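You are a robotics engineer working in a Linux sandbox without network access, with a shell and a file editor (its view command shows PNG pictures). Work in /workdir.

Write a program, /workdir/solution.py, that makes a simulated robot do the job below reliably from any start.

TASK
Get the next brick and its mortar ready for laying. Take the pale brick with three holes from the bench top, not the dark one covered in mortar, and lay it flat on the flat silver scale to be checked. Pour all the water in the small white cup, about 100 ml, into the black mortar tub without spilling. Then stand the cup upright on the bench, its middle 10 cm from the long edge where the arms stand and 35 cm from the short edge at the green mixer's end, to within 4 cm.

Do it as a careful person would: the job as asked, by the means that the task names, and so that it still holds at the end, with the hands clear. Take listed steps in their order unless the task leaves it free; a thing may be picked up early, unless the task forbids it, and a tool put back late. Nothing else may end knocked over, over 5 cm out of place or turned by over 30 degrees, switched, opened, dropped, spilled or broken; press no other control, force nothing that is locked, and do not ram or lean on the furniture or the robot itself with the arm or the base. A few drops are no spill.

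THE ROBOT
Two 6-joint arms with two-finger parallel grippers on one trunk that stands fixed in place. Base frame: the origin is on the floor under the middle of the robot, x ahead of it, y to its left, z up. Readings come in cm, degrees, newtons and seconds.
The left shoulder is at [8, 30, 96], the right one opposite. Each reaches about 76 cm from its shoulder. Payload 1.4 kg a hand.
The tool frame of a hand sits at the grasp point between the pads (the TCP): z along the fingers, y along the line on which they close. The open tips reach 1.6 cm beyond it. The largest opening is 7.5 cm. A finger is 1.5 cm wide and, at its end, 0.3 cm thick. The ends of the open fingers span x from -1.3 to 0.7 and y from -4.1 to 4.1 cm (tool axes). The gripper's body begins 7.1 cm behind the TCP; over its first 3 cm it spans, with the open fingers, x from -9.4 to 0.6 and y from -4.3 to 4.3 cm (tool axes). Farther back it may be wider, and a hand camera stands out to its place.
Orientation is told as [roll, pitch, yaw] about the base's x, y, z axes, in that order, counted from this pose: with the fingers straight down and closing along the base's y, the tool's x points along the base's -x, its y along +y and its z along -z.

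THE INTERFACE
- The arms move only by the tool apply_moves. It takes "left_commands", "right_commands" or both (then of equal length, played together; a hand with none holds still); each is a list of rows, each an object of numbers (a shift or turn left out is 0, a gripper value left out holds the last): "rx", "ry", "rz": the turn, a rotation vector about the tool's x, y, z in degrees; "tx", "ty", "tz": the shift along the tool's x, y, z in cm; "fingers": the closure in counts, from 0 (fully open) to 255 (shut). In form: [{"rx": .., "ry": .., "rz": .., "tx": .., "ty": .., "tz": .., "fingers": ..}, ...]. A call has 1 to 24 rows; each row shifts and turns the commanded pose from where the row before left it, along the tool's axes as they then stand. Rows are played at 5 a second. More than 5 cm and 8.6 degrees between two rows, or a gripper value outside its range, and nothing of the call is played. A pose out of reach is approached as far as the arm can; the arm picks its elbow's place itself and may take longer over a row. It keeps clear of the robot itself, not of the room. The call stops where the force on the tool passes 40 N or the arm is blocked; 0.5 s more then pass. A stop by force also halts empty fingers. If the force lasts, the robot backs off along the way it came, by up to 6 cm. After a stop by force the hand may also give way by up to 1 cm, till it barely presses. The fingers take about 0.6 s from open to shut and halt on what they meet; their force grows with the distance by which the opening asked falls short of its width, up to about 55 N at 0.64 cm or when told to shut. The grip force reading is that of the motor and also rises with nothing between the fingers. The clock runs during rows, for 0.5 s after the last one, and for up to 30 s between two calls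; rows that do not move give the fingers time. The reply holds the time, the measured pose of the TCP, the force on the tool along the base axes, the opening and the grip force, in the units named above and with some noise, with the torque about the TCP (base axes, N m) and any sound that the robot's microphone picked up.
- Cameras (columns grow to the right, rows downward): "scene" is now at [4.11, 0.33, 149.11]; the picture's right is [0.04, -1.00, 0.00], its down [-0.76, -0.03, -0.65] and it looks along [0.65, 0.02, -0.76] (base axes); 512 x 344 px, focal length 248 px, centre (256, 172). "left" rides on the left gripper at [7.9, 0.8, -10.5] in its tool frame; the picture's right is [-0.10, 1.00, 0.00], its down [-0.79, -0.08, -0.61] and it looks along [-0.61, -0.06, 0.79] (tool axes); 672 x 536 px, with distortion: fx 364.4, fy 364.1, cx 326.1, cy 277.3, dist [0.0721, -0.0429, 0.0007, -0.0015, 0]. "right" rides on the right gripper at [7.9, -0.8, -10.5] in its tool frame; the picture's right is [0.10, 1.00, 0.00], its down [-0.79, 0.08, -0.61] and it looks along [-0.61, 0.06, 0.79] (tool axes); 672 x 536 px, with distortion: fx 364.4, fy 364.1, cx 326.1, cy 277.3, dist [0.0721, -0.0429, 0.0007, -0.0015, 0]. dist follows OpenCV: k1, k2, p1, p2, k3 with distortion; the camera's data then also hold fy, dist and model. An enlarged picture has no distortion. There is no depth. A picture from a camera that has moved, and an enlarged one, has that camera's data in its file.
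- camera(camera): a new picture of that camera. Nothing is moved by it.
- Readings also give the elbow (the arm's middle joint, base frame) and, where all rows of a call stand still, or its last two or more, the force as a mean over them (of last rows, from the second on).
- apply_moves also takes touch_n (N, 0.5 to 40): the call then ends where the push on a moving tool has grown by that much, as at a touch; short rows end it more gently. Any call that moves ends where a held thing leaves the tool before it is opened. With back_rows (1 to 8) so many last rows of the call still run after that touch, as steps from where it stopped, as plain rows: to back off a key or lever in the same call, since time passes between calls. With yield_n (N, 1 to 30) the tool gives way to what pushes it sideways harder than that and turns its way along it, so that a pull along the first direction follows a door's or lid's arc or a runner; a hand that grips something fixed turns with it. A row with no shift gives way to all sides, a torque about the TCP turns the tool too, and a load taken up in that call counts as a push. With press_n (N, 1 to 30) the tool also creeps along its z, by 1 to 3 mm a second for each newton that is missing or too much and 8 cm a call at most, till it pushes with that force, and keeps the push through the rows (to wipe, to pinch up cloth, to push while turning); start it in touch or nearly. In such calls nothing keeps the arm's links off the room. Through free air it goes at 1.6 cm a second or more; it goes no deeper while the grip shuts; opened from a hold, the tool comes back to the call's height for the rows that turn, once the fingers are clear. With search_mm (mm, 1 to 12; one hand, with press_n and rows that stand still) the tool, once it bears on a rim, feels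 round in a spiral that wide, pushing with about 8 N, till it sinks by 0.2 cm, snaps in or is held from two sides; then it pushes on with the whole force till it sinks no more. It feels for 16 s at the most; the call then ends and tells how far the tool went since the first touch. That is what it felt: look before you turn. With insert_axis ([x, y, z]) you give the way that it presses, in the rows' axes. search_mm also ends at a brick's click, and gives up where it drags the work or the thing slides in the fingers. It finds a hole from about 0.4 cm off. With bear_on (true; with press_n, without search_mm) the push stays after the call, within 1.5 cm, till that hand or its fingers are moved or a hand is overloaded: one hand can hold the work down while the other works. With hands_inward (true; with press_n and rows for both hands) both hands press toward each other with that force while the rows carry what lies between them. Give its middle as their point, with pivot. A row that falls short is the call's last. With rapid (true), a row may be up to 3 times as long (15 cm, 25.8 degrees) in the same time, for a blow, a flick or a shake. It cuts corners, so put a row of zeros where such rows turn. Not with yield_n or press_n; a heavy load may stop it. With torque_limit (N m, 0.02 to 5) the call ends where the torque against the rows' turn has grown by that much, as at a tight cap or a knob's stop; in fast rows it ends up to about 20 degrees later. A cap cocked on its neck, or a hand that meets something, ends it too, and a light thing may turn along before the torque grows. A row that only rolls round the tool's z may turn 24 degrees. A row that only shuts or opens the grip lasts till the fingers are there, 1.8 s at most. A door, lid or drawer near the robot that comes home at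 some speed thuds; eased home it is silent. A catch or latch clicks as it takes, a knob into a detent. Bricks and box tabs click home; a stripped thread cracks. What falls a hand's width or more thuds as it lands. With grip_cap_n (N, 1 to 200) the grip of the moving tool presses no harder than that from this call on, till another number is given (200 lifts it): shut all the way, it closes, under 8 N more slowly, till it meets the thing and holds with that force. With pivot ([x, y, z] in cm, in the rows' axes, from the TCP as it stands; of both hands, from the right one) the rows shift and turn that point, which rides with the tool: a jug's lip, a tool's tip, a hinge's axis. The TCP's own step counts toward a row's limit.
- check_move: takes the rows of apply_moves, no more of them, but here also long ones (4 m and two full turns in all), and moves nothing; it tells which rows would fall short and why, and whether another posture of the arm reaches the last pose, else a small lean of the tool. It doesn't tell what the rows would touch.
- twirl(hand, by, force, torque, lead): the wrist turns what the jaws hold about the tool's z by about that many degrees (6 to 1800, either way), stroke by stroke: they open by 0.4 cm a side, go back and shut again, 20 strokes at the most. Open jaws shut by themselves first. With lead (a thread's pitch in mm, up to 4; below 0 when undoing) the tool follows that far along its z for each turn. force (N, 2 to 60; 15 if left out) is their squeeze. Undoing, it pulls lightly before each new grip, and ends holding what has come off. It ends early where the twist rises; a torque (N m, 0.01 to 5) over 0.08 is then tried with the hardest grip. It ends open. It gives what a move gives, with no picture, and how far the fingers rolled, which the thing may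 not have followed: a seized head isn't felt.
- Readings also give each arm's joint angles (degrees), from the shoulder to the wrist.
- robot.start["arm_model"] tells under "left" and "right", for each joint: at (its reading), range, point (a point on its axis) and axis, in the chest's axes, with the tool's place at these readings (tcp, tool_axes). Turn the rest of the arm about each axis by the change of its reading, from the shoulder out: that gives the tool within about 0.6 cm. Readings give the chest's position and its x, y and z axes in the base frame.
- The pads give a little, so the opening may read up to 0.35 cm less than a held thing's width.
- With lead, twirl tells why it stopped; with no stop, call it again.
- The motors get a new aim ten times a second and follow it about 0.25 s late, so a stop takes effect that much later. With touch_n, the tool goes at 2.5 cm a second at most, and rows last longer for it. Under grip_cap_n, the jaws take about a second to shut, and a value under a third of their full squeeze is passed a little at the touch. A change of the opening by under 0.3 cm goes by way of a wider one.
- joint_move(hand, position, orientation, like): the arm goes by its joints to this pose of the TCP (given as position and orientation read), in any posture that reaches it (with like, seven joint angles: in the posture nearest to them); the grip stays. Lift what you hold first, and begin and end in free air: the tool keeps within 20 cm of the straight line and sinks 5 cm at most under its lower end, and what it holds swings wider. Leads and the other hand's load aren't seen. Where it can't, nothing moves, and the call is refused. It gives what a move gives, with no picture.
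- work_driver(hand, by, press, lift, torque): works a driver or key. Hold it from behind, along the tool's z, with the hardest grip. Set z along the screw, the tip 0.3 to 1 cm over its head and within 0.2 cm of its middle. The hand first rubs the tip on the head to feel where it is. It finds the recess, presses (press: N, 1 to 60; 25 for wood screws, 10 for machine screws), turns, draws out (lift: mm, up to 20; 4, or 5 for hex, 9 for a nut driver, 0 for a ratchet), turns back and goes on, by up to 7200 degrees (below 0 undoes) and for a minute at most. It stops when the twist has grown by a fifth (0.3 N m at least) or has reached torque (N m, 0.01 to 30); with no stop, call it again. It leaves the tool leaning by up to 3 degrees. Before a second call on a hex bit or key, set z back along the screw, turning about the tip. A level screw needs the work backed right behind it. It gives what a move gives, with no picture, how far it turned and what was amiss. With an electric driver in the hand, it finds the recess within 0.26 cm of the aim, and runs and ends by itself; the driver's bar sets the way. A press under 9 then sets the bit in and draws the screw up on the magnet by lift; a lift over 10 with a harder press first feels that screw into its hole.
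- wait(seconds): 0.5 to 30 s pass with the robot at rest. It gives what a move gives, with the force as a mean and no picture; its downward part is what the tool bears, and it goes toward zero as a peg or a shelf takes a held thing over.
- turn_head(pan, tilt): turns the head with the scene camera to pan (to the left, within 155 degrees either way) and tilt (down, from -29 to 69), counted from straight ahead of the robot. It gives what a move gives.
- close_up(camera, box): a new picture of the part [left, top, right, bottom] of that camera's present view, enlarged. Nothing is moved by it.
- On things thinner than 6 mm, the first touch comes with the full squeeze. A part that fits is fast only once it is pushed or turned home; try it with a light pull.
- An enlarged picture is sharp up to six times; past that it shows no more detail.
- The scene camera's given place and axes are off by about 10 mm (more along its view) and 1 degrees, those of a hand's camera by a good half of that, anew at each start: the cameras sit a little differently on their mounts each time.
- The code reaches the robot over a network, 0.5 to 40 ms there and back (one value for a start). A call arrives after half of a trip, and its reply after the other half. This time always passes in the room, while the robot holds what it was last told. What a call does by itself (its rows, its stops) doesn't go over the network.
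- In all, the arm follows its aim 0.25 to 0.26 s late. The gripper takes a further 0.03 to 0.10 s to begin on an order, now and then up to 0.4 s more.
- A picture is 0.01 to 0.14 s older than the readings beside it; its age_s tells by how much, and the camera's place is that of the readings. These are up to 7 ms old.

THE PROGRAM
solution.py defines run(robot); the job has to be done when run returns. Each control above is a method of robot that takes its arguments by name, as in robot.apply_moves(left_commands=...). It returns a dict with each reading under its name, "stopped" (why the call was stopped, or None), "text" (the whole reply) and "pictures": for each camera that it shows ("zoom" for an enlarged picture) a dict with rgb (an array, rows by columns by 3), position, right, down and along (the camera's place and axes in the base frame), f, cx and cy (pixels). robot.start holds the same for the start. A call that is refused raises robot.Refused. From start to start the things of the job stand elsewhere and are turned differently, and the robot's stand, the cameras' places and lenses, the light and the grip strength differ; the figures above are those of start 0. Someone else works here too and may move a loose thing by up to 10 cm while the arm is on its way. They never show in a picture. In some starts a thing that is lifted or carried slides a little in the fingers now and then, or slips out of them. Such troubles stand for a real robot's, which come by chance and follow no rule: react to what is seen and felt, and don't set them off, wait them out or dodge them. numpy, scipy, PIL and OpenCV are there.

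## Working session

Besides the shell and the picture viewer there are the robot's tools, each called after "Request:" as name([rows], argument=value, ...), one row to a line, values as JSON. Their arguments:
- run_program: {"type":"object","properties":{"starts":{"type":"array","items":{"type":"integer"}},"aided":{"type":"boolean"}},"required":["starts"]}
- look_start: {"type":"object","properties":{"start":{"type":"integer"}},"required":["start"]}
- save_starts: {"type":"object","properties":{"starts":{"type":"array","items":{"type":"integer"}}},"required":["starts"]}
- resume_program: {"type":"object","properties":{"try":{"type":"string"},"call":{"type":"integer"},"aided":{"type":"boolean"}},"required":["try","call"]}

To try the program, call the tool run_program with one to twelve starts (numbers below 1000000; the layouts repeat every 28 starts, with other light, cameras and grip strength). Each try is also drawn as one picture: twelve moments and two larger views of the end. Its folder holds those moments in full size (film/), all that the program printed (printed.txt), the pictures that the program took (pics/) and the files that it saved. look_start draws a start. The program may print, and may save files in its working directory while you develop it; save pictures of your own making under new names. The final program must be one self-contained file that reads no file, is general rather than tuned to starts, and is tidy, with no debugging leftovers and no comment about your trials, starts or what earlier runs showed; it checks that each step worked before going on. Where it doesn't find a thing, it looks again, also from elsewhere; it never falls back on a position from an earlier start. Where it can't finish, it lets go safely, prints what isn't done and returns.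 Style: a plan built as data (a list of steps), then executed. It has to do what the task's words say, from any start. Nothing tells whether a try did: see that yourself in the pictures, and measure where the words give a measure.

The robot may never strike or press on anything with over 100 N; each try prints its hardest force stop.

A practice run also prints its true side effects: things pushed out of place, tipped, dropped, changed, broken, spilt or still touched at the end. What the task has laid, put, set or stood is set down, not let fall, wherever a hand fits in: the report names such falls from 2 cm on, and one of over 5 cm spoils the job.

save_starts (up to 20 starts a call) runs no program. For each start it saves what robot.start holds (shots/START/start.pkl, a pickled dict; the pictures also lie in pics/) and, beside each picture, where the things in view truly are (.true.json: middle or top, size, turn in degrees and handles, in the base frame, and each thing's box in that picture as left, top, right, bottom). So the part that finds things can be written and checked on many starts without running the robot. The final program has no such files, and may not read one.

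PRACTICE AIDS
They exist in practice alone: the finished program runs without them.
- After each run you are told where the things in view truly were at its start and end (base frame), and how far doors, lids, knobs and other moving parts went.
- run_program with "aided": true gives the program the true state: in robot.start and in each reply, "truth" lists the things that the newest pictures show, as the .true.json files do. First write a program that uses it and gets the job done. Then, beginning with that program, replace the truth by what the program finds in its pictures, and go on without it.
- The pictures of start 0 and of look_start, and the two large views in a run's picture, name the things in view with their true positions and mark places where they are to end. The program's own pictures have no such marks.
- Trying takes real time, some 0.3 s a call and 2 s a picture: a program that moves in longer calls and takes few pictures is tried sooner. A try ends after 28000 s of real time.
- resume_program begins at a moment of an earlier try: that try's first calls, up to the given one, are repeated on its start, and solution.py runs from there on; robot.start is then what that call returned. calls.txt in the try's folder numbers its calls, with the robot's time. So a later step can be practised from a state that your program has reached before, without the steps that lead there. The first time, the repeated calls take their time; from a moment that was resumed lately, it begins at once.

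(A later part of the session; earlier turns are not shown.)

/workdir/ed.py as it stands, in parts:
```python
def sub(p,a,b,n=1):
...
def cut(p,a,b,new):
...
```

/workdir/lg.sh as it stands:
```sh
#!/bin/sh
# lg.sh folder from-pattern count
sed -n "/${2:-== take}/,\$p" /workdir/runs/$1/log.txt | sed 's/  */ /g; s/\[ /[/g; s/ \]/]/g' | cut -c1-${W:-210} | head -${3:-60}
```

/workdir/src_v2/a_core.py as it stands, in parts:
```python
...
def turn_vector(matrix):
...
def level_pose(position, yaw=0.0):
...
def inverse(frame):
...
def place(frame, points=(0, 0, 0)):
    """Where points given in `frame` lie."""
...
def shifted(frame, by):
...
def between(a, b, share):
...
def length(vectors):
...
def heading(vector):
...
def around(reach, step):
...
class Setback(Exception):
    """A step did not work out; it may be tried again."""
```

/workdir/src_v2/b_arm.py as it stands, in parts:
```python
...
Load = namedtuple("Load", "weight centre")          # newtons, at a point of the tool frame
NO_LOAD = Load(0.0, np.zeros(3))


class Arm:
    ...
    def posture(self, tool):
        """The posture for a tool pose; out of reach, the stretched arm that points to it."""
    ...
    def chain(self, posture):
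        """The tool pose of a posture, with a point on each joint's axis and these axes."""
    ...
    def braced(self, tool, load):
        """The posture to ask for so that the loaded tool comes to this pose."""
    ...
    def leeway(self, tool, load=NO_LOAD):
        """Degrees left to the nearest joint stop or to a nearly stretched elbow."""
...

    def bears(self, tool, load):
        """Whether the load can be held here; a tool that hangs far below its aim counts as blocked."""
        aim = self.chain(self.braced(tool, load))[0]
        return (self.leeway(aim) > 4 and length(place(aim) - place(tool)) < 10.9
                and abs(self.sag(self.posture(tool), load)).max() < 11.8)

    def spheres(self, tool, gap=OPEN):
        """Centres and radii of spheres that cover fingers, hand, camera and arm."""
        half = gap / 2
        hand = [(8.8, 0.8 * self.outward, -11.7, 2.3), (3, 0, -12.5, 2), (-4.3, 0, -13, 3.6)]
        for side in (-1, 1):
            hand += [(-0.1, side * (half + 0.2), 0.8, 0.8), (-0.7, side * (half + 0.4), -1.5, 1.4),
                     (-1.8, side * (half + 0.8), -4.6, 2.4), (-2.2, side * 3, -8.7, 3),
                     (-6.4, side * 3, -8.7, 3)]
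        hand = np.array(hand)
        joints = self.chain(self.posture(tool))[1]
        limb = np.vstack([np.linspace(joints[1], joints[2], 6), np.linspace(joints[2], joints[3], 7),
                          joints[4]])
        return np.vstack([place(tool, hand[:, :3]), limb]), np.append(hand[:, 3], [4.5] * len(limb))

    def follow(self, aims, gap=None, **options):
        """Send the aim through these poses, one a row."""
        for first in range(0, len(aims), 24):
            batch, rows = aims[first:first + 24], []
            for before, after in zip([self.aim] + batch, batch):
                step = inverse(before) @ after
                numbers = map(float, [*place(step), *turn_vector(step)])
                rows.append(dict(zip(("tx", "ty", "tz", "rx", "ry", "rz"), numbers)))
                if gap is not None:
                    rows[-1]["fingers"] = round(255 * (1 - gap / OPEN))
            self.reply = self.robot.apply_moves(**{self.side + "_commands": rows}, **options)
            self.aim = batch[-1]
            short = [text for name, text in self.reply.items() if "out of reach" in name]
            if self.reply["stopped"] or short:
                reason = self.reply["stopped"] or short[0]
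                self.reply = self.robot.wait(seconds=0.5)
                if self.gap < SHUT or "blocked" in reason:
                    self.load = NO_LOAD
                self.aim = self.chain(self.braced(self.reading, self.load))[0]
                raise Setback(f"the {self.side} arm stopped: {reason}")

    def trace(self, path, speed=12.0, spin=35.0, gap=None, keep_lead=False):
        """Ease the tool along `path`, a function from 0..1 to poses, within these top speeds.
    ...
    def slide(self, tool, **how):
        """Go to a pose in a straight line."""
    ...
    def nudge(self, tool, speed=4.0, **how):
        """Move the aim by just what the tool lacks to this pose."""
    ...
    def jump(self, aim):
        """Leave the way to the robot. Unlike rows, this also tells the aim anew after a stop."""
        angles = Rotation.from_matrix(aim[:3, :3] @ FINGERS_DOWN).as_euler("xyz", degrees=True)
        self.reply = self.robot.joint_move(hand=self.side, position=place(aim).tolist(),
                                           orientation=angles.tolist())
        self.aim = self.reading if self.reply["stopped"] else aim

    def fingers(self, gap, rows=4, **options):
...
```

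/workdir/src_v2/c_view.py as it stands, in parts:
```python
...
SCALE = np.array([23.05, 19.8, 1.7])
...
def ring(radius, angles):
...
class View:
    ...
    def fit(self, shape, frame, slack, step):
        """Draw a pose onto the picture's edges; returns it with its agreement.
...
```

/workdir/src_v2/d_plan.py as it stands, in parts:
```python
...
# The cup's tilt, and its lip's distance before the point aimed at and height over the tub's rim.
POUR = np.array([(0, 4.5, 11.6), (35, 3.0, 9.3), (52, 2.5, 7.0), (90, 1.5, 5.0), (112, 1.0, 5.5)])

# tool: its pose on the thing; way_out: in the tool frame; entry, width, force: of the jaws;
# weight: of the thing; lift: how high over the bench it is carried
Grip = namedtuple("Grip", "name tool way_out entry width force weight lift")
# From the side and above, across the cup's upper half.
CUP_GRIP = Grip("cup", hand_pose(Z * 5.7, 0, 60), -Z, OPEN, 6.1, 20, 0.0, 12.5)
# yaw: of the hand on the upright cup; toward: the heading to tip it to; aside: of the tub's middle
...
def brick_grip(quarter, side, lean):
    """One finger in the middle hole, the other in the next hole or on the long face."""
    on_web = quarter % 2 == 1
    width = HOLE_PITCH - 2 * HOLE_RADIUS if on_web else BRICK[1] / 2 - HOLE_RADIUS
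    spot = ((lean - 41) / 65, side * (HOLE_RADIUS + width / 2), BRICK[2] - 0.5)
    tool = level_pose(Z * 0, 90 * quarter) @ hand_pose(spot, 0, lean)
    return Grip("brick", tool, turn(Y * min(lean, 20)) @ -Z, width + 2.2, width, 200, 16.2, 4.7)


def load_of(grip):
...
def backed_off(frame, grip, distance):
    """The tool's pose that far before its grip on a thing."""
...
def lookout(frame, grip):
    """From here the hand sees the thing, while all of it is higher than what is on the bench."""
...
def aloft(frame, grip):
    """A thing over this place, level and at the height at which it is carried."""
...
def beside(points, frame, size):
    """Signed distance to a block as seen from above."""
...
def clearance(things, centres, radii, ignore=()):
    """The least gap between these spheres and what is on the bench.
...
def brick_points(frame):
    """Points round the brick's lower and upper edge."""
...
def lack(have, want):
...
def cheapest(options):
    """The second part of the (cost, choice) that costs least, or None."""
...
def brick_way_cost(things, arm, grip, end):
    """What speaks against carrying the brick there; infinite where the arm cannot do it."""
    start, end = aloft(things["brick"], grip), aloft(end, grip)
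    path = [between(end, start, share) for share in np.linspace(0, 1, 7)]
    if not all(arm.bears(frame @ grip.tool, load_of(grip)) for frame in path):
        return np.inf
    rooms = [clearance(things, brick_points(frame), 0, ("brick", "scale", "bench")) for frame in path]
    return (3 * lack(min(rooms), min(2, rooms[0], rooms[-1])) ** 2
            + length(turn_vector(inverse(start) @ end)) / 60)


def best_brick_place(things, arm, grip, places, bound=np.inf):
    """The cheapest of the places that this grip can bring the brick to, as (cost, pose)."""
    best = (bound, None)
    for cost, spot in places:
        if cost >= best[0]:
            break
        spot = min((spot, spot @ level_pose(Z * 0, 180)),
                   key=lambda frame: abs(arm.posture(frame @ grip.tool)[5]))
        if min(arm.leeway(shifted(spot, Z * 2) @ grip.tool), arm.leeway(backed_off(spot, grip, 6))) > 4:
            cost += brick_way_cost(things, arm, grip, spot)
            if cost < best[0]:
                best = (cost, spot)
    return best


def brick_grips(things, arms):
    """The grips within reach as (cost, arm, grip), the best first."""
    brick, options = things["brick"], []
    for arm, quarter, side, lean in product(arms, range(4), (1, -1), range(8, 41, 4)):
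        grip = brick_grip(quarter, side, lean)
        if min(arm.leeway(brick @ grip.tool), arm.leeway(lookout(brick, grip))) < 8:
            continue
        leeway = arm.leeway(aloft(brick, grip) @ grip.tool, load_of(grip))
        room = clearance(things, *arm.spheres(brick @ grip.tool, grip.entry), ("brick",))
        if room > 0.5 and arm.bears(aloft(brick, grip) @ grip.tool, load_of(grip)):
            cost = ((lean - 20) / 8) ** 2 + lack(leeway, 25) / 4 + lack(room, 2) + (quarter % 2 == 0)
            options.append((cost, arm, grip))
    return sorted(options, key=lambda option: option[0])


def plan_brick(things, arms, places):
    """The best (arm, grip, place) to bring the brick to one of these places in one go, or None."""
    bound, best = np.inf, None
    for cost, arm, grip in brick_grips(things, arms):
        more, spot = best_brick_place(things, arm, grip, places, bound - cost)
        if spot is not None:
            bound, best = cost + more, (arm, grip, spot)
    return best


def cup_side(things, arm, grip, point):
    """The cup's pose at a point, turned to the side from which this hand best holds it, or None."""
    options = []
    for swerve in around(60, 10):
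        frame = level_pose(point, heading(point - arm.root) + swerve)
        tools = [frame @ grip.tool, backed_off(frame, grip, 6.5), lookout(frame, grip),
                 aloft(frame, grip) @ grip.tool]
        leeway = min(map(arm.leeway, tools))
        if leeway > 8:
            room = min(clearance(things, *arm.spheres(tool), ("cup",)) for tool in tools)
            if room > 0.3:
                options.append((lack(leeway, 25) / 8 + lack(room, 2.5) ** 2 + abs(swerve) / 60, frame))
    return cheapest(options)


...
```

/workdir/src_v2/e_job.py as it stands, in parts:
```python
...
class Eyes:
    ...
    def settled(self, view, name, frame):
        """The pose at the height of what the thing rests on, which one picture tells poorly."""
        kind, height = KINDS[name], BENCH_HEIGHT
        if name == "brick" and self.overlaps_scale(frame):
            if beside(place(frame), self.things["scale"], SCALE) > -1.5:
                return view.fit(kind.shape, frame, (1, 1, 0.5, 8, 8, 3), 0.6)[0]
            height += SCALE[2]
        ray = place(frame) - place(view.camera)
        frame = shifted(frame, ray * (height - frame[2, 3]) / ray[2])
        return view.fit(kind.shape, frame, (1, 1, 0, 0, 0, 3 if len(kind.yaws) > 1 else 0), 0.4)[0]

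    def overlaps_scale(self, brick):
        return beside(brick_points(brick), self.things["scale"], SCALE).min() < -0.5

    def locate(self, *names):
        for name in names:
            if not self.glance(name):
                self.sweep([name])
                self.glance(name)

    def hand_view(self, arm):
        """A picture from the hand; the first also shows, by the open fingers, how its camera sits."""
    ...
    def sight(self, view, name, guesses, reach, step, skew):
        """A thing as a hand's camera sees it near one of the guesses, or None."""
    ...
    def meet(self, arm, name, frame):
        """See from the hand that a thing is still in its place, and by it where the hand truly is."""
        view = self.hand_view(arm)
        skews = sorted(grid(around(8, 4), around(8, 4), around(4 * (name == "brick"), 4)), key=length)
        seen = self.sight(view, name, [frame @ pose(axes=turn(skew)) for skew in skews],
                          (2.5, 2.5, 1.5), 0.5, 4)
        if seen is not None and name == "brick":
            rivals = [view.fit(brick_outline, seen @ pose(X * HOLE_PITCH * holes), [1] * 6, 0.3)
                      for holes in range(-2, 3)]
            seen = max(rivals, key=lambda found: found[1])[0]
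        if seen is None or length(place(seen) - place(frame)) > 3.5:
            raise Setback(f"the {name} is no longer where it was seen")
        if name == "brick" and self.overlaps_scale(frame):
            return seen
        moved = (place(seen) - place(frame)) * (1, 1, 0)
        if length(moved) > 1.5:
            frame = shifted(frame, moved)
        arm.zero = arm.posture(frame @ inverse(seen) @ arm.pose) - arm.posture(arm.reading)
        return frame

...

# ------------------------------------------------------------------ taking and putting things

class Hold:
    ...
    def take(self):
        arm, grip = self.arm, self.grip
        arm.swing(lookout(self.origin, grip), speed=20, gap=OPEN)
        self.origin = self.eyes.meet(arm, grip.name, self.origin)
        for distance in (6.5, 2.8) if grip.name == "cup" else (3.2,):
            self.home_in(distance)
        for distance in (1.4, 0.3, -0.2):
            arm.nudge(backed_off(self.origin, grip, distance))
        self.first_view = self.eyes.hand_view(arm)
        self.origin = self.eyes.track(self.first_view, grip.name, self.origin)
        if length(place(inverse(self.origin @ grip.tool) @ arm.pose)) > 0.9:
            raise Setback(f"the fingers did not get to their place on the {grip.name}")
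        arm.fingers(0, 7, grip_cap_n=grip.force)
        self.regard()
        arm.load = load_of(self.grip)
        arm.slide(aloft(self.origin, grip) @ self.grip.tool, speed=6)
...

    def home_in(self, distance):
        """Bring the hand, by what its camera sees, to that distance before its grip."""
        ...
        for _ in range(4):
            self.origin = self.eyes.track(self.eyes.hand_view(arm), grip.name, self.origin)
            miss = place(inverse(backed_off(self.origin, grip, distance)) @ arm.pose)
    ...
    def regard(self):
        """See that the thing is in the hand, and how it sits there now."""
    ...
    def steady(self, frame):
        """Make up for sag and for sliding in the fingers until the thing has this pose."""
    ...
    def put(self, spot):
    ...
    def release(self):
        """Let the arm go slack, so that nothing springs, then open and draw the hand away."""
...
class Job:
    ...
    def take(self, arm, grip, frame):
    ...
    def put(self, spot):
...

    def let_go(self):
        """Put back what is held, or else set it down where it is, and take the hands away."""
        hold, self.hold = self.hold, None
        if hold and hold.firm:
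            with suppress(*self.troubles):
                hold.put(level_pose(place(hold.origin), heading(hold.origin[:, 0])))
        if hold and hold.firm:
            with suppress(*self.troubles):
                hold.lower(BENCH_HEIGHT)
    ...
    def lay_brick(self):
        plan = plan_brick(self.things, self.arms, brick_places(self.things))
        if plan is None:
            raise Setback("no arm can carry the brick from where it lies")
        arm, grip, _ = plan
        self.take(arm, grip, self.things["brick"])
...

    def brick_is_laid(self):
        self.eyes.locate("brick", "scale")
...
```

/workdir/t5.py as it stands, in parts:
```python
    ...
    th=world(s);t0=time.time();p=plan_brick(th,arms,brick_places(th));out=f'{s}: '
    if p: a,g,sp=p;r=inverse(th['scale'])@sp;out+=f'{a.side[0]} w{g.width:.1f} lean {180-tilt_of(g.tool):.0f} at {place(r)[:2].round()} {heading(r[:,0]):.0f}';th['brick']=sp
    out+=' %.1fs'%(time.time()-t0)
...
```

```bash
cd /workdir && grep -A3 "== take cup" runs/013*/log.txt -A5 | grep "zero\|take cup" | sed 's/runs.013_//; s/log.txt//; s/  */ /g; s/w6.1.*roll 0.0//; s/up.*//' | paste - - | cut -c1-170; W=150 ./lg.sh 013_start61 "== take cup" 200 | grep -v "^ mv\|^ find H\|^ held\|^ track" | sed 's/TRUE cup//; s/yaw [-0-9.]* //g; s/ z \[[^]]*\]//; s/^ find h cup \(....\).*/ \1/' | tr '\n' '|' | sed 's/| \(0\.[0-9]*\)/ \1/g' | tr '|' '\n'
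```

```text
start56/:== take c	start56/- zero [ 0.95 1.77 -2.4 2.65 -1.26 -0.2 ] [0.13 0.18 0.01]
start57/:== take c	start57/- zero [-1.34 -2.54 0.3 -1.03 1.45 0.53] [-0.17 -0.27 1.16]
start59/:== take c	start59/- zero [-2.79 -0.49 -1.76 0.59 3.46 0.58] [-0.09 -0.73 1.32]
start60/:== take c	start60/- zero [-1.15 1.06 -2.59 1.8 2. -0.22] [ 0.28 -0.26 0.7 ]
start61/:== take c	start61/- zero [ 0.59 3.73 -3.47 3.71 1.1 -1.59] [ 0.59 0.57 -0.61]
start62/:== take c	start62/- zero [-2.4 0.08 -1.75 1.08 3.12 0.41] [ 0.04 -0.59 0.89]
start63/:== take c	start63/- zero [ 2.63 0.89 -1.94 2.69 -4.91 0.65] [-0.01 0.33 0.19]
start64/:== take c	start64/- zero [-0.19 1.18 -1.78 1.08 1.05 -0.65] [ 0.38 -0.05 0.12]
start65/:== take c	start65/- zero [ 1.4 1.96 -2.2 2.53 -1.88 -0.26] [ 0.17 0.26 -0.2 ]
start67/:== take c	start67/- zero [-1.6 1.62 -1.47 1.06 3.75 -1.1 ] [ 0.34 0.02 -0.19]
start68/:== take c	start68/- zero [ 0.82 5.97 -5.05 4.79 0.4 -1.3 ] [ 0.67 0.53 -0.82]
start69/:== take c	start69/- zero [-0.91 1.68 -2.55 3.23 2.85 -1.16] [ 0.06 0.25 -0.22]
== take cup left w6.1 [0. 0. 5.7] lean 60.0 roll 0.0 [41.22 7.96 88.] up [0. 0.]
 find h fingers 0.88 [35.78 11.04 102.27] up [32.4 -19.9] 0.86
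 zero [0.59 3.73 -3.47 3.71 1.1 -1.59] [0.59 0.57 -0.61] 0.83 0.85 0.85 0.91 0.91
  [41.2, 8.2, 92.3] tilt 0 est [42.17 7.76 88.04] up [-0.8 -0.5] 0.90
 SLID cup [0.37 -0.04 6.02] lean 60.1 roll -0.5 t 134.5 at [41.91 8.04 87.72] 
  [40.8, 8.0, 100.5] tilt 3 est [41.2 8.2 98.99] up [1.8 -1.8] 0.87
 SLID cup [0.45 -0.04 8.71] lean 55.1 roll 0.4 t 138.6 at [41.61 7.81 96.27] 
  [41.0, 7.9, 105.6] tilt 2 est [41.72 7.73 101.22] up [-0.7 0.9] 0.83
== way plan_pour Pour(yaw=np.float64(9.26599224456967), toward=np.float64(64.26599224456967), aside=array([-0.94, 0.35, 0.]))
  [45.7, 6.3, 105.3] tilt 2 est [46.2 6.27 100.5] up [0.2 0.1] 0.72
  [50.5, 4.5, 105.9] tilt 3 est [50.83 4.64 100.7] up [-0.3 0.4] 0.74
  [49.7, 4.2, 105.5] tilt 28 est [49.15 2.86 100.66] up [12.4 23.] 0.88
  [49.9, 4.3, 104.2] tilt 46 est [48.87 2.05 100.17] up [19.4 35.8] 0.91
  [50.3, 4.6, 105.8] tilt 66 est [48.92 1.66 102.98] up [22.7 46.6] 0.89
  [51.0, 5.5, 106.9] tilt 86 est [49.55 2.29 105.43] up [24.7 51.5] 0.91
  [52.0, 7.5, 108.8] tilt 112 est [50.71 4.49 109.33] up [23. 48.2] 0.93
  [52.0, 7.5, 108.8] tilt 112 est [50.7 4.48 109.29] up [23.1 48.3]
  [50.5, 4.8, 105.8] tilt 2 est [50.67 4.94 100.53] up [0.4 0.3] 0.83
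== way plan_stand [42.64 19.78 88.] up [0. 0.]
== put [42.64 19.78 88.] up [0. 0.]
  [47.5, 9.3, 104.8] tilt 1 est [47.89 9.73 100.06] up [0.3 -0.7] 0.74
  [44.6, 14.4, 105.1] tilt 4 est [45.25 14.77 100.56] up [-0. 0.2] 0.75
 SLID cup [0.76 -0.05 8.51] lean 52.8 roll 0.5 t 183.0 at [45.32 14.76 100.75] 
  [44.8, 14.5, 105.2] tilt 2 est [45.38 14.88 100.72] up [-0.9 0.3] 0.79
  [42.3, 19.1, 104.8] tilt 2 est [42.75 19.65 100.61] up [0.8 -0.1] 0.77
  [41.9, 19.4, 94.3] tilt 3 est [42.53 19.9 90.09] up [-0.6 0.2] 0.84
  [41.9, 19.4, 93.8] tilt 3 est [42.53 19.93 89.59] up [-1.9 0.6]
  [41.8, 19.4, 93.3] tilt 3 est [42.46 19.94 89.08] up [-1.9 0.6]
  [41.9, 19.4, 92.8] tilt 3 est [42.5 19.91 88.61] up [-1.9 0.6]
  [41.9, 19.4, 92.4] tilt 3 est [42.49 19.92 88.19] up [-2. 0.7]
  [42.3, 19.3, 92.4] tilt 4 est [43.04 19.73 88.16] up [-3.1 1.]
== release True [43.04 19.73 88.16] up [-3.1 1.]
  [42.3, 19.3, 92.4] tilt 4 est [43.04 19.64 88.21] up [-3.2 1.]
  [42.3, 19.3, 92.4] tilt 4 est [43.03 19.62 88.22] up [-3.2 1.]
 jump l 210.3 p [21.48 60.38 103.34] dq [-0.2 -0.4 0.6 -0.5 -0.1 0.3] F [-1.6, -4.5, -4.2] gap 7.47 lee 15 
## All done.
```

```bash
cd /workdir && for s in 56 59 60 64 65 67 68 69; do echo "-- $s"; grep -B1 "SLID\|== way\|== put" runs/013_start$s/log.txt | grep "SLID\|find h cup" | sed 's/  */ /g; s/^ find h cup \(....\).*/ \1/' | tr '\n' ' ' | sed 's/\( 0\.[0-9]*  SLID\)/\n\1/g' | grep SLID | cut -c1-110; done
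```

```text
-- 56
 0.89  SLID cup [ 0.25 -0.02 5.91] lean 60.8 roll -1.1 t 109.7 at [44.27 12.22 87.81]  
-- 59
 0.83  SLID cup [ 0.3 -0.04 5.77] lean 61.0 roll -0.3 t 110.1 at [41.25 7.31 87.87]  
 0.85  SLID cup [ 0.6 -0.09 5.77] lean 57.1 roll -0.8 t 119.7 at [ 47.34 9.84 101.27]  
 0.82  SLID cup [ 0.82 -0.06 5.27] lean 53.0 roll -1.2 t 158.2 at [ 60.23 14.41 100.22]  
 0.76  SLID cup [ 1.14 -0.13 5.08] lean 46.9 roll 0.2 t 161.0 at [ 54.04 14.63 100.41]  
 0.83  SLID cup [ 0.83 -0.1 5.29] lean 53.2 roll -0.7 t 163.3 at [ 53.38 14.8 101.18]  
-- 60
 0.88  SLID cup [ 0.23 -0.02 5.67] lean 56.5 roll -1.3 t 145.1 at [ 62.13 15.9 102.63]  
-- 64
 0.92  SLID cup [0.33 0.02 5.95] lean 60.7 roll -0.5 t 132.3 at [47.5 0.07 87.81]  
-- 65
 0.91  SLID cup [0.33 0. 5.84] lean 60.5 roll -0.3 t 116.5 at [43.87 11.35 87.79]  
-- 67
 0.95  SLID cup [ 0.4 -0.01 5.75] lean 59.9 roll 0.0 t 112.0 at [44.22 9.57 87.81]  
-- 68
 SLID brick [-2.64 0.1 4.8 ] lean 31.7 roll 0.1 t 61.1 at [ 44.48 -36.15 87.94] [63] 
 0.90  SLID cup [0.22 0.02 6. ] lean 59.7 roll -0.4 t 122.8 at [44.37 20.72 87.71]  
-- 69
 SLID brick [-0.15 3.06 5.54] lean 26.8 roll -1.9 t 57.8 at [ 51.21 -47.08 91.97] [32] 
 0.87  SLID cup [ 1.01 -0.03 5.25] lean 57.5 roll -1.8 t 176.8 at [46.84 15.11 89.6 ]  
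```

```bash
cd /workdir && cat > e1.py <<'E'
from ed import *
# --- arm
sub('b_arm.py','''NO_LOAD = Load(0.0, np.zeros(3))
''','''NO_LOAD = Load(0.0, np.zeros(3))
MOST_DROOP = 10.9       # a tool that hangs much farther below its aim counts as blocked
''')
cut('b_arm.py','    def bears(self','    def spheres','''    def droop(self, tool, load):
        """How far the loaded tool hangs below its aim here; infinite if that aim is out of reach."""
        aim = self.chain(self.braced(tool, load))[0]
        return length(place(aim) - place(tool)) if self.leeway(aim) > 4 else np.inf

    def align(self, seen, true, yaw_counts):
        """Set `zero` so that a thing seen from the hand has its true pose; returns the correction."""
        before, read = self.pose, self.posture(self.reading)

        def misfit(zero):
            miss = inverse(true) @ self.chain(read + zero)[0] @ inverse(before) @ seen
            return np.concatenate([place(miss) / 0.12, turn_vector(miss) * (1, 1, yaw_counts) / 0.6, zero / 2])

        self.zero = least_squares(misfit, self.zero, method="lm").x
        return self.pose @ inverse(before)

''')
sub('b_arm.py','''                self.aim = self.chain(self.braced(self.reading, self.load))[0]
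''','''                self.aim = self.chain(self.braced(self.reading, self.load))[0]
                with suppress(self.robot.Refused):
                    self.jump(self.aim)
''')
sub('b_arm.py','''orientation=angles.tolist())''','''orientation=angles.tolist(), like=self.reply[self.side + "_joint angles"])''')
# --- plan
sub('d_plan.py','[(0, 4.5, 11.6), (35, 3.0, 9.3), (52, 2.5, 7.0), (90, 1.5, 5.0), (112, 1.0, 5.5)]','[(0, 4.5, 12.6), (35, 3.0, 10.6), (52, 2.5, 8.4), (90, 1.5, 5.3), (112, 1.0, 5.7)]')
sub('d_plan.py','20, 0.0, 12.5)','20, 0.0, 13.3)')
cut('d_plan.py','''    if not all(arm.bears(frame''','def best_brick_place','''    droop = max(arm.droop(frame @ grip.tool, load_of(grip)) for frame in path)
    if droop > MOST_DROOP:
        return np.inf
    rooms = [clearance(things, brick_points(frame), 0, ("brick", "scale", "bench")) for frame in path]
    return (3 * lack(min(rooms), min(2, rooms[0], rooms[-1])) ** 2 + 3 * lack(MOST_DROOP - droop, 1.6) ** 2
            + length(turn_vector(inverse(start) @ end)) / 60)


''')
cut('d_plan.py','def brick_grips','def plan_brick','''def brick_grips(things, arms, **changes):
    """The grips within reach as (cost, arm, grip), the best first."""
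    brick, options = things["brick"], []
    for arm, quarter, side, lean in product(arms, range(4), (1, -1), range(10, 55, 2)):
        grip = brick_grip(quarter, side, lean)._replace(**changes)
        if min(arm.leeway(brick @ grip.tool), arm.leeway(lookout(brick, grip))) < 7:
            continue
        raised = aloft(brick, grip) @ grip.tool
        room = clearance(things, *arm.spheres(brick @ grip.tool, grip.entry), ("brick",))
        if room > 0.5 and arm.droop(raised, load_of(grip)) < MOST_DROOP:
            cost = ((lean - 20) / 8) ** 2 + lack(arm.leeway(raised, load_of(grip)), 20) / 4
            options.append((cost + lack(room, 2) + (quarter % 2 == 0), arm, grip))
    return sorted(options, key=lambda option: option[0])


''')
sub('d_plan.py','''def cup_side(things''','''def plan_drag(things, arms):
    """The best (arm, grip, place) to draw a brick nearer that lies too far out to be lifted, or None."""
    brick, options = things["brick"], []

    def room(frame):
        points = brick_points(frame)
        return min(clearance(things, points, 0, ("brick", "bench")),
                   place(inverse(things["corner"]), points)[:, 0].min())

    for cost, arm, grip in brick_grips(things, arms, weight=10.0, lift=0.0)[:8]:
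        for distance, swerve in product(range(4, 15, 2), around(60, 15)):
            spot = shifted(brick, ring(distance, heading(arm.root - place(brick)) + swerve))
            least = min(room(between(brick, spot, share)) for share in (0.25, 0.5, 0.75, 1))
            if least > min(2, room(brick) - 0.2) and arm.leeway(backed_off(spot, grip, 6)) > 8:
                options.append((cost + abs(length((place(spot) - arm.root)[:2]) - 42), (arm, grip, spot)))
    return cheapest(options)


def cup_side(things''')
# --- eyes
cut('e_job.py','''        arm.zero = arm.posture(frame''','# ------------------------------------------------------------------ taking','''        return arm.align(seen, frame, name == "brick") @ seen

    def track(self, arm, name, frame):
        """A picture from the hand that is closing in on a thing, and the thing's pose in it."""
        view = self.hand_view(arm)
        seen = self.sight(view, name, [frame], (0.9, 0.9, 0.9), 0.3, 0.7)
        if seen is None:
            raise Setback(f"the {name} is no longer before the hand")
        correction = arm.align(seen, frame, name == "brick")
        view.camera = correction @ view.camera
        return view, correction @ seen


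''')
cut('e_job.py','''        self.first_view = self.eyes.hand_view(arm)''','    def home_in','''        self.first_view, self.origin = self.eyes.track(arm, grip.name, self.origin)
        if length(place(inverse(self.origin @ grip.tool) @ arm.pose)) > 0.9:
            raise Setback(f"the fingers did not get to their place on the {grip.name}")
        arm.fingers(0, 7, grip_cap_n=grip.force)
        self.lift()
        if self.grip.tool[2, 3] - grip.tool[2, 3] > grip.slack:
            raise Setback(f"the {grip.name} has slid too far in the fingers")

    def lift(self):
        self.regard()
        spot = aloft(self.frame, self.grip)
        self.arm.load = load_of(self.grip)
        self.arm.slide(spot @ self.grip.tool, speed=6)
        self.regard()
        self.steady(spot)

''')
sub('e_job.py','self.origin = self.eyes.track(self.eyes.hand_view(arm), grip.name, self.origin)','_, self.origin = self.eyes.track(arm, grip.name, self.origin)')
sub('d_plan.py','''# weight: of the thing; lift: how high over the bench it is carried
Grip = namedtuple("Grip", "name tool way_out entry width force weight lift")''','''# weight: that the arm bears; lift: how high over the bench the thing is carried;
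# slack: how far it may sink in the fingers before it is better gripped anew
Grip = namedtuple("Grip", "name tool way_out entry width force weight lift slack")''')
sub('d_plan.py','20, 0.0, 13.3)','20, 0.0, 13.3, 2.0)')
sub('d_plan.py','200, 16.2, 4.7)','200, 16.2, 4.7, 1.0)')
cut('e_job.py','''    def let_go(self)''','''        if hold and hold.firm:
            with suppress(*self.troubles):
                hold.lower''','''    def let_go(self):
        """Set down what is held, where it came from unless it can lie here, and take the hands away."""
        hold, self.hold = self.hold, None
        if hold and hold.firm and (hold.grip.name == "cup" or self.eyes.over_scale_edge(hold.frame)):
            with suppress(*self.troubles):
                hold.lift()
                hold.put(level_pose(place(hold.origin), heading(hold.origin[:, 0])))
''')
sub('e_job.py','''        if name == "brick" and self.overlaps_scale(frame):
            if beside(place(frame), self.things["scale"], SCALE) > -1.5:
                return view.fit(kind.shape, frame, (1, 1, 0.5, 8, 8, 3), 0.6)[0]
            height += SCALE[2]''','''        if name == "brick" and self.over_scale_edge(frame):
            return view.fit(kind.shape, frame, (1, 1, 0.5, 8, 8, 3), 0.6)[0]
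        if name == "brick" and beside(place(frame), self.things["scale"], SCALE) < 0:
            height += SCALE[2]''')
cut('e_job.py','    def overlaps_scale','    def locate','''    def over_scale_edge(self, brick):
        """Whether a brick here would lie askew, partly on the scale and partly on the bench."""
        scale = self.things["scale"]
        return beside(brick_points(brick), scale, SCALE).min() < -0.5 and beside(place(brick), scale, SCALE) > -1.5

''')
sub('e_job.py','self.overlaps_scale(frame)','self.over_scale_edge(frame)')
sub('e_job.py','''        if plan is None:
            raise Setback("no arm can carry the brick from where it lies")
        arm, grip, _ = plan''','''        if plan is None:
            return self.drag_brick()
        arm, grip, _ = plan''')
sub('e_job.py','''    def brick_is_laid(self):''','''    def drag_brick(self):
        plan = plan_drag(self.things, self.arms)
        if plan is None:
            raise Setback("no arm can get the brick from where it lies")
        arm, grip, spot = plan
        self.take(arm, grip, self.things["brick"])
        arm.nudge(spot @ self.hold.grip.tool, speed=5)
        self.hold.release()
        self.hold = None

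    def brick_is_laid(self):''')
E
python3 e1.py && sed -i "s/th\['brick'\]=sp$/out+=' droop %.1f %.1f lee %.0f %.0f'%(*[a.droop(aloft(f,g)@g.tool,load_of(g)) for f in (th['brick'],sp)],*[a.leeway(aloft(f,g)@g.tool,load_of(g)) for f in (th['brick'],sp)]);th['brick']=sp/" t5.py && ./build.sh && python3 t5.py
```

```text
0: r w2.1 lean 32 at [-1.  0.] 110 droop 10.3 10.3 lee 20 10 1.6s | l cup 1 goal 1 pour yaw -38 d -55 s0 | r cup 1 goal 0 pour - [44.5  9. ] 2.4s
1: r w2.1 lean 26 at [0. 0.] 90 droop 8.0 7.7 lee 21 19 0.5s | l cup 1 goal 1 pour yaw -10 d 55 s0 | r cup 1 goal 1 pour yaw 13 d -55 s1 [39.5  1. ] 1.4s
2: r w2.1 lean 28 at [0. 0.] 90 droop 8.2 9.0 lee 24 22 0.5s | l cup 1 goal 1 pour - | r cup 1 goal 1 pour yaw -0 d -55 s1 [44.5  0. ] 1.2s
3: r w2.1 lean 28 at [-1.  0.] 90 droop 8.4 9.3 lee 23 18 0.7s | l cup 1 goal 1 pour yaw -34 d -65 s0 | r cup 1 goal 1 pour - [44.5  4. ] 1.6s
4: r w2.1 lean 34 at [0. 0.] 150 droop 9.6 9.8 lee 21 21 1.2s | l cup 1 goal 1 pour yaw -35 d -65 s0 | r cup 1 goal 0 pour - [44.5  1. ] 2.0s
5: r w2.1 lean 24 at [0. 0.] 90 droop 6.6 7.6 lee 25 18 0.6s | l cup 1 goal 1 pour yaw -41 d -55 s0 | r cup 1 goal 1 pour - [39.5  9. ] 1.3s
6: r w2.9 lean 34 at [-1.  0.] 170 droop 9.9 10.7 lee 41 12 3.0s | l cup 1 goal 1 pour yaw -36 d -55 s0 | r cup 0 goal 0 pour - [44.5 13. ] 3.9s
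7: r w2.1 lean 32 at [0. 0.] 90 droop 10.7 9.7 lee 12 24 2.9s | l cup 1 goal 1 pour yaw -50 d -55 s1 | r cup 1 goal 0 pour yaw 22 d -65 s0 [44.5 13. ] 4.0s
8: r w2.1 lean 28 at [0. 0.] -90 droop 8.0 9.3 lee 28 20 0.6s | l cup 1 goal 1 pour yaw -18 d 65 s1 | r cup 1 goal 0 pour yaw 40 d 65 s2 [44.5 -2. ] 1.2s
9: r w2.1 lean 32 at [0. 0.] -90 droop 10.4 9.2 lee 18 31 2.3s | l cup 1 goal 1 pour yaw -33 d -65 s0 | r cup 1 goal 0 pour - [44.5  3. ] 3.2s
10: r w2.9 lean 28 at [0. 1.] 180 droop 6.7 9.4 lee 25 17 1.3s | l cup 1 goal 1 pour yaw 7 d 55 s1 | r cup 1 goal 1 pour - [39.5  5. ] 2.1s
11: r w2.9 lean 30 at [-1.  1.] 0 droop 7.3 10.0 lee 27 15 1.9s | l cup 1 goal 1 pour yaw -41 d -55 s1 | r cup 1 goal 0 pour - [44.5  9. ] 2.6s
12: r w2.1 lean 28 at [-1. -1.] -90 droop 8.4 9.4 lee 27 16 0.7s | l cup 1 goal 1 pour yaw -2 d 55 s1 | r cup 1 goal 0 pour - [44.5  6. ] 1.2s
13: r w2.9 lean 30 at [1. 0.] -10 droop 9.4 9.0 lee 29 13 0.4s | l cup 1 goal 1 pour - | r cup 1 goal 1 pour yaw 16 d -65 s1 [44.5  0. ] 0.9s
```

```bash
cd /workdir && wc -l src/*.py && cat build.sh && cat src/a_core.py src/b_arm.py
```

```text
   90 src/a_core.py
  190 src/b_arm.py
  335 src/c_view.py
  247 src/d_plan.py
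   53 src/dev.py
  487 src/e_job.py
 1402 total
#!/bin/sh
cd /workdir
if [ "$1" = final ]; then cat src/[a-e]_*.py > solution.py; else cat src/[a-e]_*.py src/dev.py $1 > solution.py; fi
python3 -m py_compile solution.py
"""Lay the pale brick on the scale, pour the cup into the mortar tub, stand the cup at its place.

Lengths are in cm and angles in degrees. A pose is a 4x4 matrix in the base frame; the pose of
a thing has its origin in the middle of its underside.
"""
from collections import namedtuple
from contextlib import suppress
from itertools import product

import cv2
import numpy as np
from scipy.optimize import least_squares
from scipy.spatial.transform import Rotation

# ---------------------------------------------------------------------------------- geometry

X, Y, Z = np.eye(3)
FINGERS_DOWN = np.diag([-1.0, 1.0, -1.0])


def turn(vector):
    """Rotation matrix of a rotation vector."""
    return cv2.Rodrigues(np.radians(np.asarray(vector, float)))[0]


def turn_vector(matrix):
    return Rotation.from_matrix(matrix[:3, :3]).as_rotvec(degrees=True)


def pose(position=(0, 0, 0), axes=np.eye(3)):
    result = np.eye(4)
    result[:3, :3], result[:3, 3] = axes, position
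    return result


def level_pose(position, yaw=0.0):
    return pose(position, turn(Z * yaw))


def hand_pose(position, yaw, lean):
    """Fingers down, then leant by `lean` toward the heading `yaw`."""
    return pose(position, turn(Z * yaw) @ turn(Y * -lean) @ FINGERS_DOWN)


def inverse(frame):
    return pose(-frame[:3, :3].T @ frame[:3, 3], frame[:3, :3].T)


def place(frame, points=(0, 0, 0)):
    """Where points given in `frame` lie."""
    return np.asarray(points, float) @ frame[:3, :3].T + frame[:3, 3]


def shifted(frame, by):
    return pose(by) @ frame


def between(a, b, share):
    return pose(place(a) + share * (place(b) - place(a)),
                a[:3, :3] @ turn(share * turn_vector(inverse(a) @ b)))


def length(vectors):
    return np.linalg.norm(vectors, axis=-1)


def heading(vector):
    return np.degrees(np.arctan2(vector[1], vector[0]))


def tilt_of(frame):
    return np.degrees(np.arccos(np.clip(frame[2, 2], -1, 1)))


def wrapped(angle, period=360):
    return (angle + period / 2) % period - period / 2


def grid(*axes):
    return np.stack(np.meshgrid(*axes, indexing="ij"), -1).reshape(-1, len(axes))


def around(reach, step):
    return np.arange(-reach, reach + step / 2, step)


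class Setback(Exception):
    """A step did not work out; it may be tried again."""


# -------------------------------------------------------------------------------------- arms

OPEN, SHUT = 7.5, 0.8
STIFFNESS = np.array([140, 140, 140, 17.5, 17.5, 17.5])  # N cm per degree, shoulder to wrist
Load = namedtuple("Load", "weight centre")          # newtons, at a point of the tool frame
NO_LOAD = Load(0.0, np.zeros(3))
MOST_DROOP = 10.9       # a tool that hangs much farther below its aim counts as blocked


class Arm:
    """Kinematics and motion of one arm.

    A posture is (swing, shoulder, elbow, wrist pitch, wrist tilt, roll), counted alike for both
    arms from the stretched, upright arm. `aim` follows the pose that the motors were told; the
    soft joints leave the tool short of it, the more so under a load. `zero` is how far the true
    posture lies from the one that is read, as the hand's camera has shown it.
    """

    def __init__(self, robot, side):
        self.robot, self.side, self.reply = robot, side, robot.start
        self.outward = 1 if side == "left" else -1
        model = robot.start["arm_model"][side]
        points, axes = np.array(model["point"]), np.array(model["axis"])
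        wrist = points[5] + axes[5] * ((points[6] - points[5]) @ axes[5])
        self.root = np.append(points[0, :2], points[1, 2]) + robot.start["chest position"]
        self.offset = length((points[1] - points[0])[:2])
        self.links = length(np.diff([points[1], points[3], points[4], wrist], axis=0))
        self.wrist = self.reading[:3, :3].T @ (wrist - model["tcp"])
        self.aim, self.load, self.zero = self.reading, NO_LOAD, np.zeros(6)

    @property
    def reading(self):
        angles = self.reply[self.side + "_orientation"]
        axes = Rotation.from_euler("xyz", angles, degrees=True).as_matrix() @ FINGERS_DOWN
        return pose(self.reply[self.side + "_position"], axes)

    @property
    def pose(self):
        return self.chain(self.posture(self.reading) + self.zero)[0]

    @property
    def gap(self):
        return self.reply[self.side + "_finger_gap"]

    def posture(self, tool):
        """The posture for a tool pose; out of reach, the stretched arm that points to it."""
        wrist = place(tool, self.wrist) - self.root
        swing = heading(wrist)
        rest = turn(Z * -swing) @ tool[:3, :3] @ FINGERS_DOWN
        pitch = np.pi + np.arctan2(rest[0, 2], rest[2, 2])
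        tilt, roll = -np.arcsin(np.clip(rest[1, 2], -1, 1)), np.arctan2(rest[1, 0], rest[1, 1])
        upper, fore, last = self.links
        out = length(wrist[:2]) - self.offset - last * np.sin(pitch)
        up = wrist[2] - last * np.cos(pitch)
        elbow = np.arccos(np.clip((out**2 + up**2 - upper**2 - fore**2) / (2 * upper * fore), -1, 1))
        shoulder = np.arctan2(out, up) - np.arctan2(fore * np.sin(elbow), upper + fore * np.cos(elbow))
        return np.append(swing, np.degrees([shoulder, elbow, pitch - shoulder - elbow, tilt, roll]))

    def chain(self, posture):
        """The tool pose of a posture, with a point on each joint's axis and these axes."""
        axes, point = np.eye(3), self.root
        steps = [X * self.offset, *np.outer(self.links, Z), np.zeros(3), np.zeros(3)]
        joints, directions = [], []
        for angle, axis, step in zip(posture, (Z, Y, Y, Y, -X, -Z), steps):
            joints.append(point)
            directions.append(axes @ axis)
            axes = axes @ turn(axis * angle)
            point = point + axes @ step
        return pose(point - axes @ self.wrist, axes), np.array(joints), np.array(directions)

    def sag(self, posture, load):
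        """How far each joint gives under a load."""
        tool, joints, directions = self.chain(posture)
        moments = np.cross(place(tool, load.centre) - joints, -load.weight * Z)
        return np.sum(moments * directions, axis=1) / STIFFNESS

    def braced(self, tool, load):
        """The posture to ask for so that the loaded tool comes to this pose."""
        posture = self.posture(tool)
        return posture - self.sag(posture, load) if load.weight else posture

    def leeway(self, tool, load=NO_LOAD):
        """Degrees left to the nearest joint stop or to a nearly stretched elbow."""
        posture = self.braced(tool, load)
        return min((posture - (-100, -60, 18, -86, -86, -116)).min(),
                   ((100, 100, 155, 86, 86, 116) - posture).min())

    def droop(self, tool, load):
        """How far the loaded tool hangs below its aim here; infinite if that aim is out of reach."""
        aim = self.chain(self.braced(tool, load))[0]
        return length(place(aim) - place(tool)) if self.leeway(aim) > 4 else np.inf

    def align(self, seen, true, yaw_counts):
        """Set `zero` so that a thing seen from the hand has its true pose; returns the correction."""
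        before, read = self.pose, self.posture(self.reading)

        def misfit(zero):
            miss = inverse(true) @ self.chain(read + zero)[0] @ inverse(before) @ seen
            return np.concatenate([place(miss) / 0.12, turn_vector(miss) * (1, 1, yaw_counts) / 0.6, zero / 2])

        self.zero = least_squares(misfit, self.zero, method="lm").x
        return self.pose @ inverse(before)

    def spheres(self, tool, gap=OPEN):
        """Centres and radii of spheres that cover fingers, hand, camera and arm."""
        half = gap / 2
        hand = [(8.8, 0.8 * self.outward, -11.7, 2.3), (3, 0, -12.5, 2), (-4.3, 0, -13, 3.6)]
        for side in (-1, 1):
            hand += [(-0.1, side * (half + 0.2), 0.8, 0.8), (-0.7, side * (half + 0.4), -1.5, 1.4),
                     (-1.8, side * (half + 0.8), -4.6, 2.4), (-2.2, side * 3, -8.7, 3),
                     (-6.4, side * 3, -8.7, 3)]
        hand = np.array(hand)
        joints = self.chain(self.posture(tool))[1]
        limb = np.vstack([np.linspace(joints[1], joints[2], 6), np.linspace(joints[2], joints[3], 7),
                          joints[4]])
        return np.vstack([place(tool, hand[:, :3]), limb]), np.append(hand[:, 3], [4.5] * len(limb))

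    def follow(self, aims, gap=None, **options):
        """Send the aim through these poses, one a row."""
        for first in range(0, len(aims), 24):
            batch, rows = aims[first:first + 24], []
            for before, after in zip([self.aim] + batch, batch):
                step = inverse(before) @ after
                numbers = map(float, [*place(step), *turn_vector(step)])
                rows.append(dict(zip(("tx", "ty", "tz", "rx", "ry", "rz"), numbers)))
                if gap is not None:
                    rows[-1]["fingers"] = round(255 * (1 - gap / OPEN))
            self.reply = self.robot.apply_moves(**{self.side + "_commands": rows}, **options)
            self.aim = batch[-1]
            short = [text for name, text in self.reply.items() if "out of reach" in name]
            if self.reply["stopped"] or short:
                reason = self.reply["stopped"] or short[0]
                self.reply = self.robot.wait(seconds=0.5)
                if self.gap < SHUT or "blocked" in reason:
                    self.load = NO_LOAD
                self.aim = self.chain(self.braced(self.reading, self.load))[0]
                with suppress(self.robot.Refused):
                    self.jump(self.aim)
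                raise Setback(f"the {self.side} arm stopped: {reason}")

    def trace(self, path, speed=12.0, spin=35.0, gap=None, keep_lead=False):
        """Ease the tool along `path`, a function from 0..1 to poses, within these top speeds.

        The aim's present lead over the path's start fades out on the way, unless it is kept.
        """
        def aim(share):
            offset = lead if keep_lead else (1 - share) * lead - share * self.zero
            return self.chain(self.braced(path(share), self.load) + offset)[0]

        lead = self.posture(self.aim) - self.braced(path(0), self.load)
        shares = np.linspace(0, 1, 25)
        probes = [aim(share) for share in shares]
        steps = [inverse(a) @ b for a, b in zip(probes, probes[1:])]
        times = np.cumsum([0] + [max(length(place(step)) / speed, length(turn_vector(step)) / spin, 1e-6)
                                 for step in steps])
        count = int(5 * times[-1]) + 4
        pace = np.minimum(np.minimum(np.arange(count), np.arange(count)[::-1]) + 1, 4)
        moments = np.cumsum(pace) / pace.sum() * times[-1]
        self.follow([aim(share) for share in np.interp(moments, times, shares)], gap)

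    def swing(self, tool, **how):
        """Go to a pose with all joints turning evenly."""
        start, end = self.posture(self.pose), self.posture(tool)
        self.trace(lambda share: self.chain(start + share * (end - start))[0], **how)

    def slide(self, tool, **how):
        """Go to a pose in a straight line."""
        start = self.pose
        self.trace(lambda share: between(start, tool, share), **how)

    def nudge(self, tool, speed=4.0, **how):
        """Move the aim by just what the tool lacks to this pose."""
        self.slide(tool, speed=speed, keep_lead=True, **how)

    def jump(self, aim):
        """Leave the way to the robot. Unlike rows, this also tells the aim anew after a stop."""
        angles = Rotation.from_matrix(aim[:3, :3] @ FINGERS_DOWN).as_euler("xyz", degrees=True)
        self.reply = self.robot.joint_move(hand=self.side, position=place(aim).tolist(),
                                           orientation=angles.tolist(), like=self.reply[self.side + "_joint angles"])
        self.aim = self.reading if self.reply["stopped"] else aim

    def fingers(self, gap, rows=4, **options):
        self.follow([self.aim] * rows, gap, **options)

    def rest_pose(self):
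        """Swung out to the side, where it hides nothing from the head."""
        swing = 62 * self.outward
        return hand_pose(self.root + turn(Z * swing) @ (34, 0, 8), swing, 30)
```

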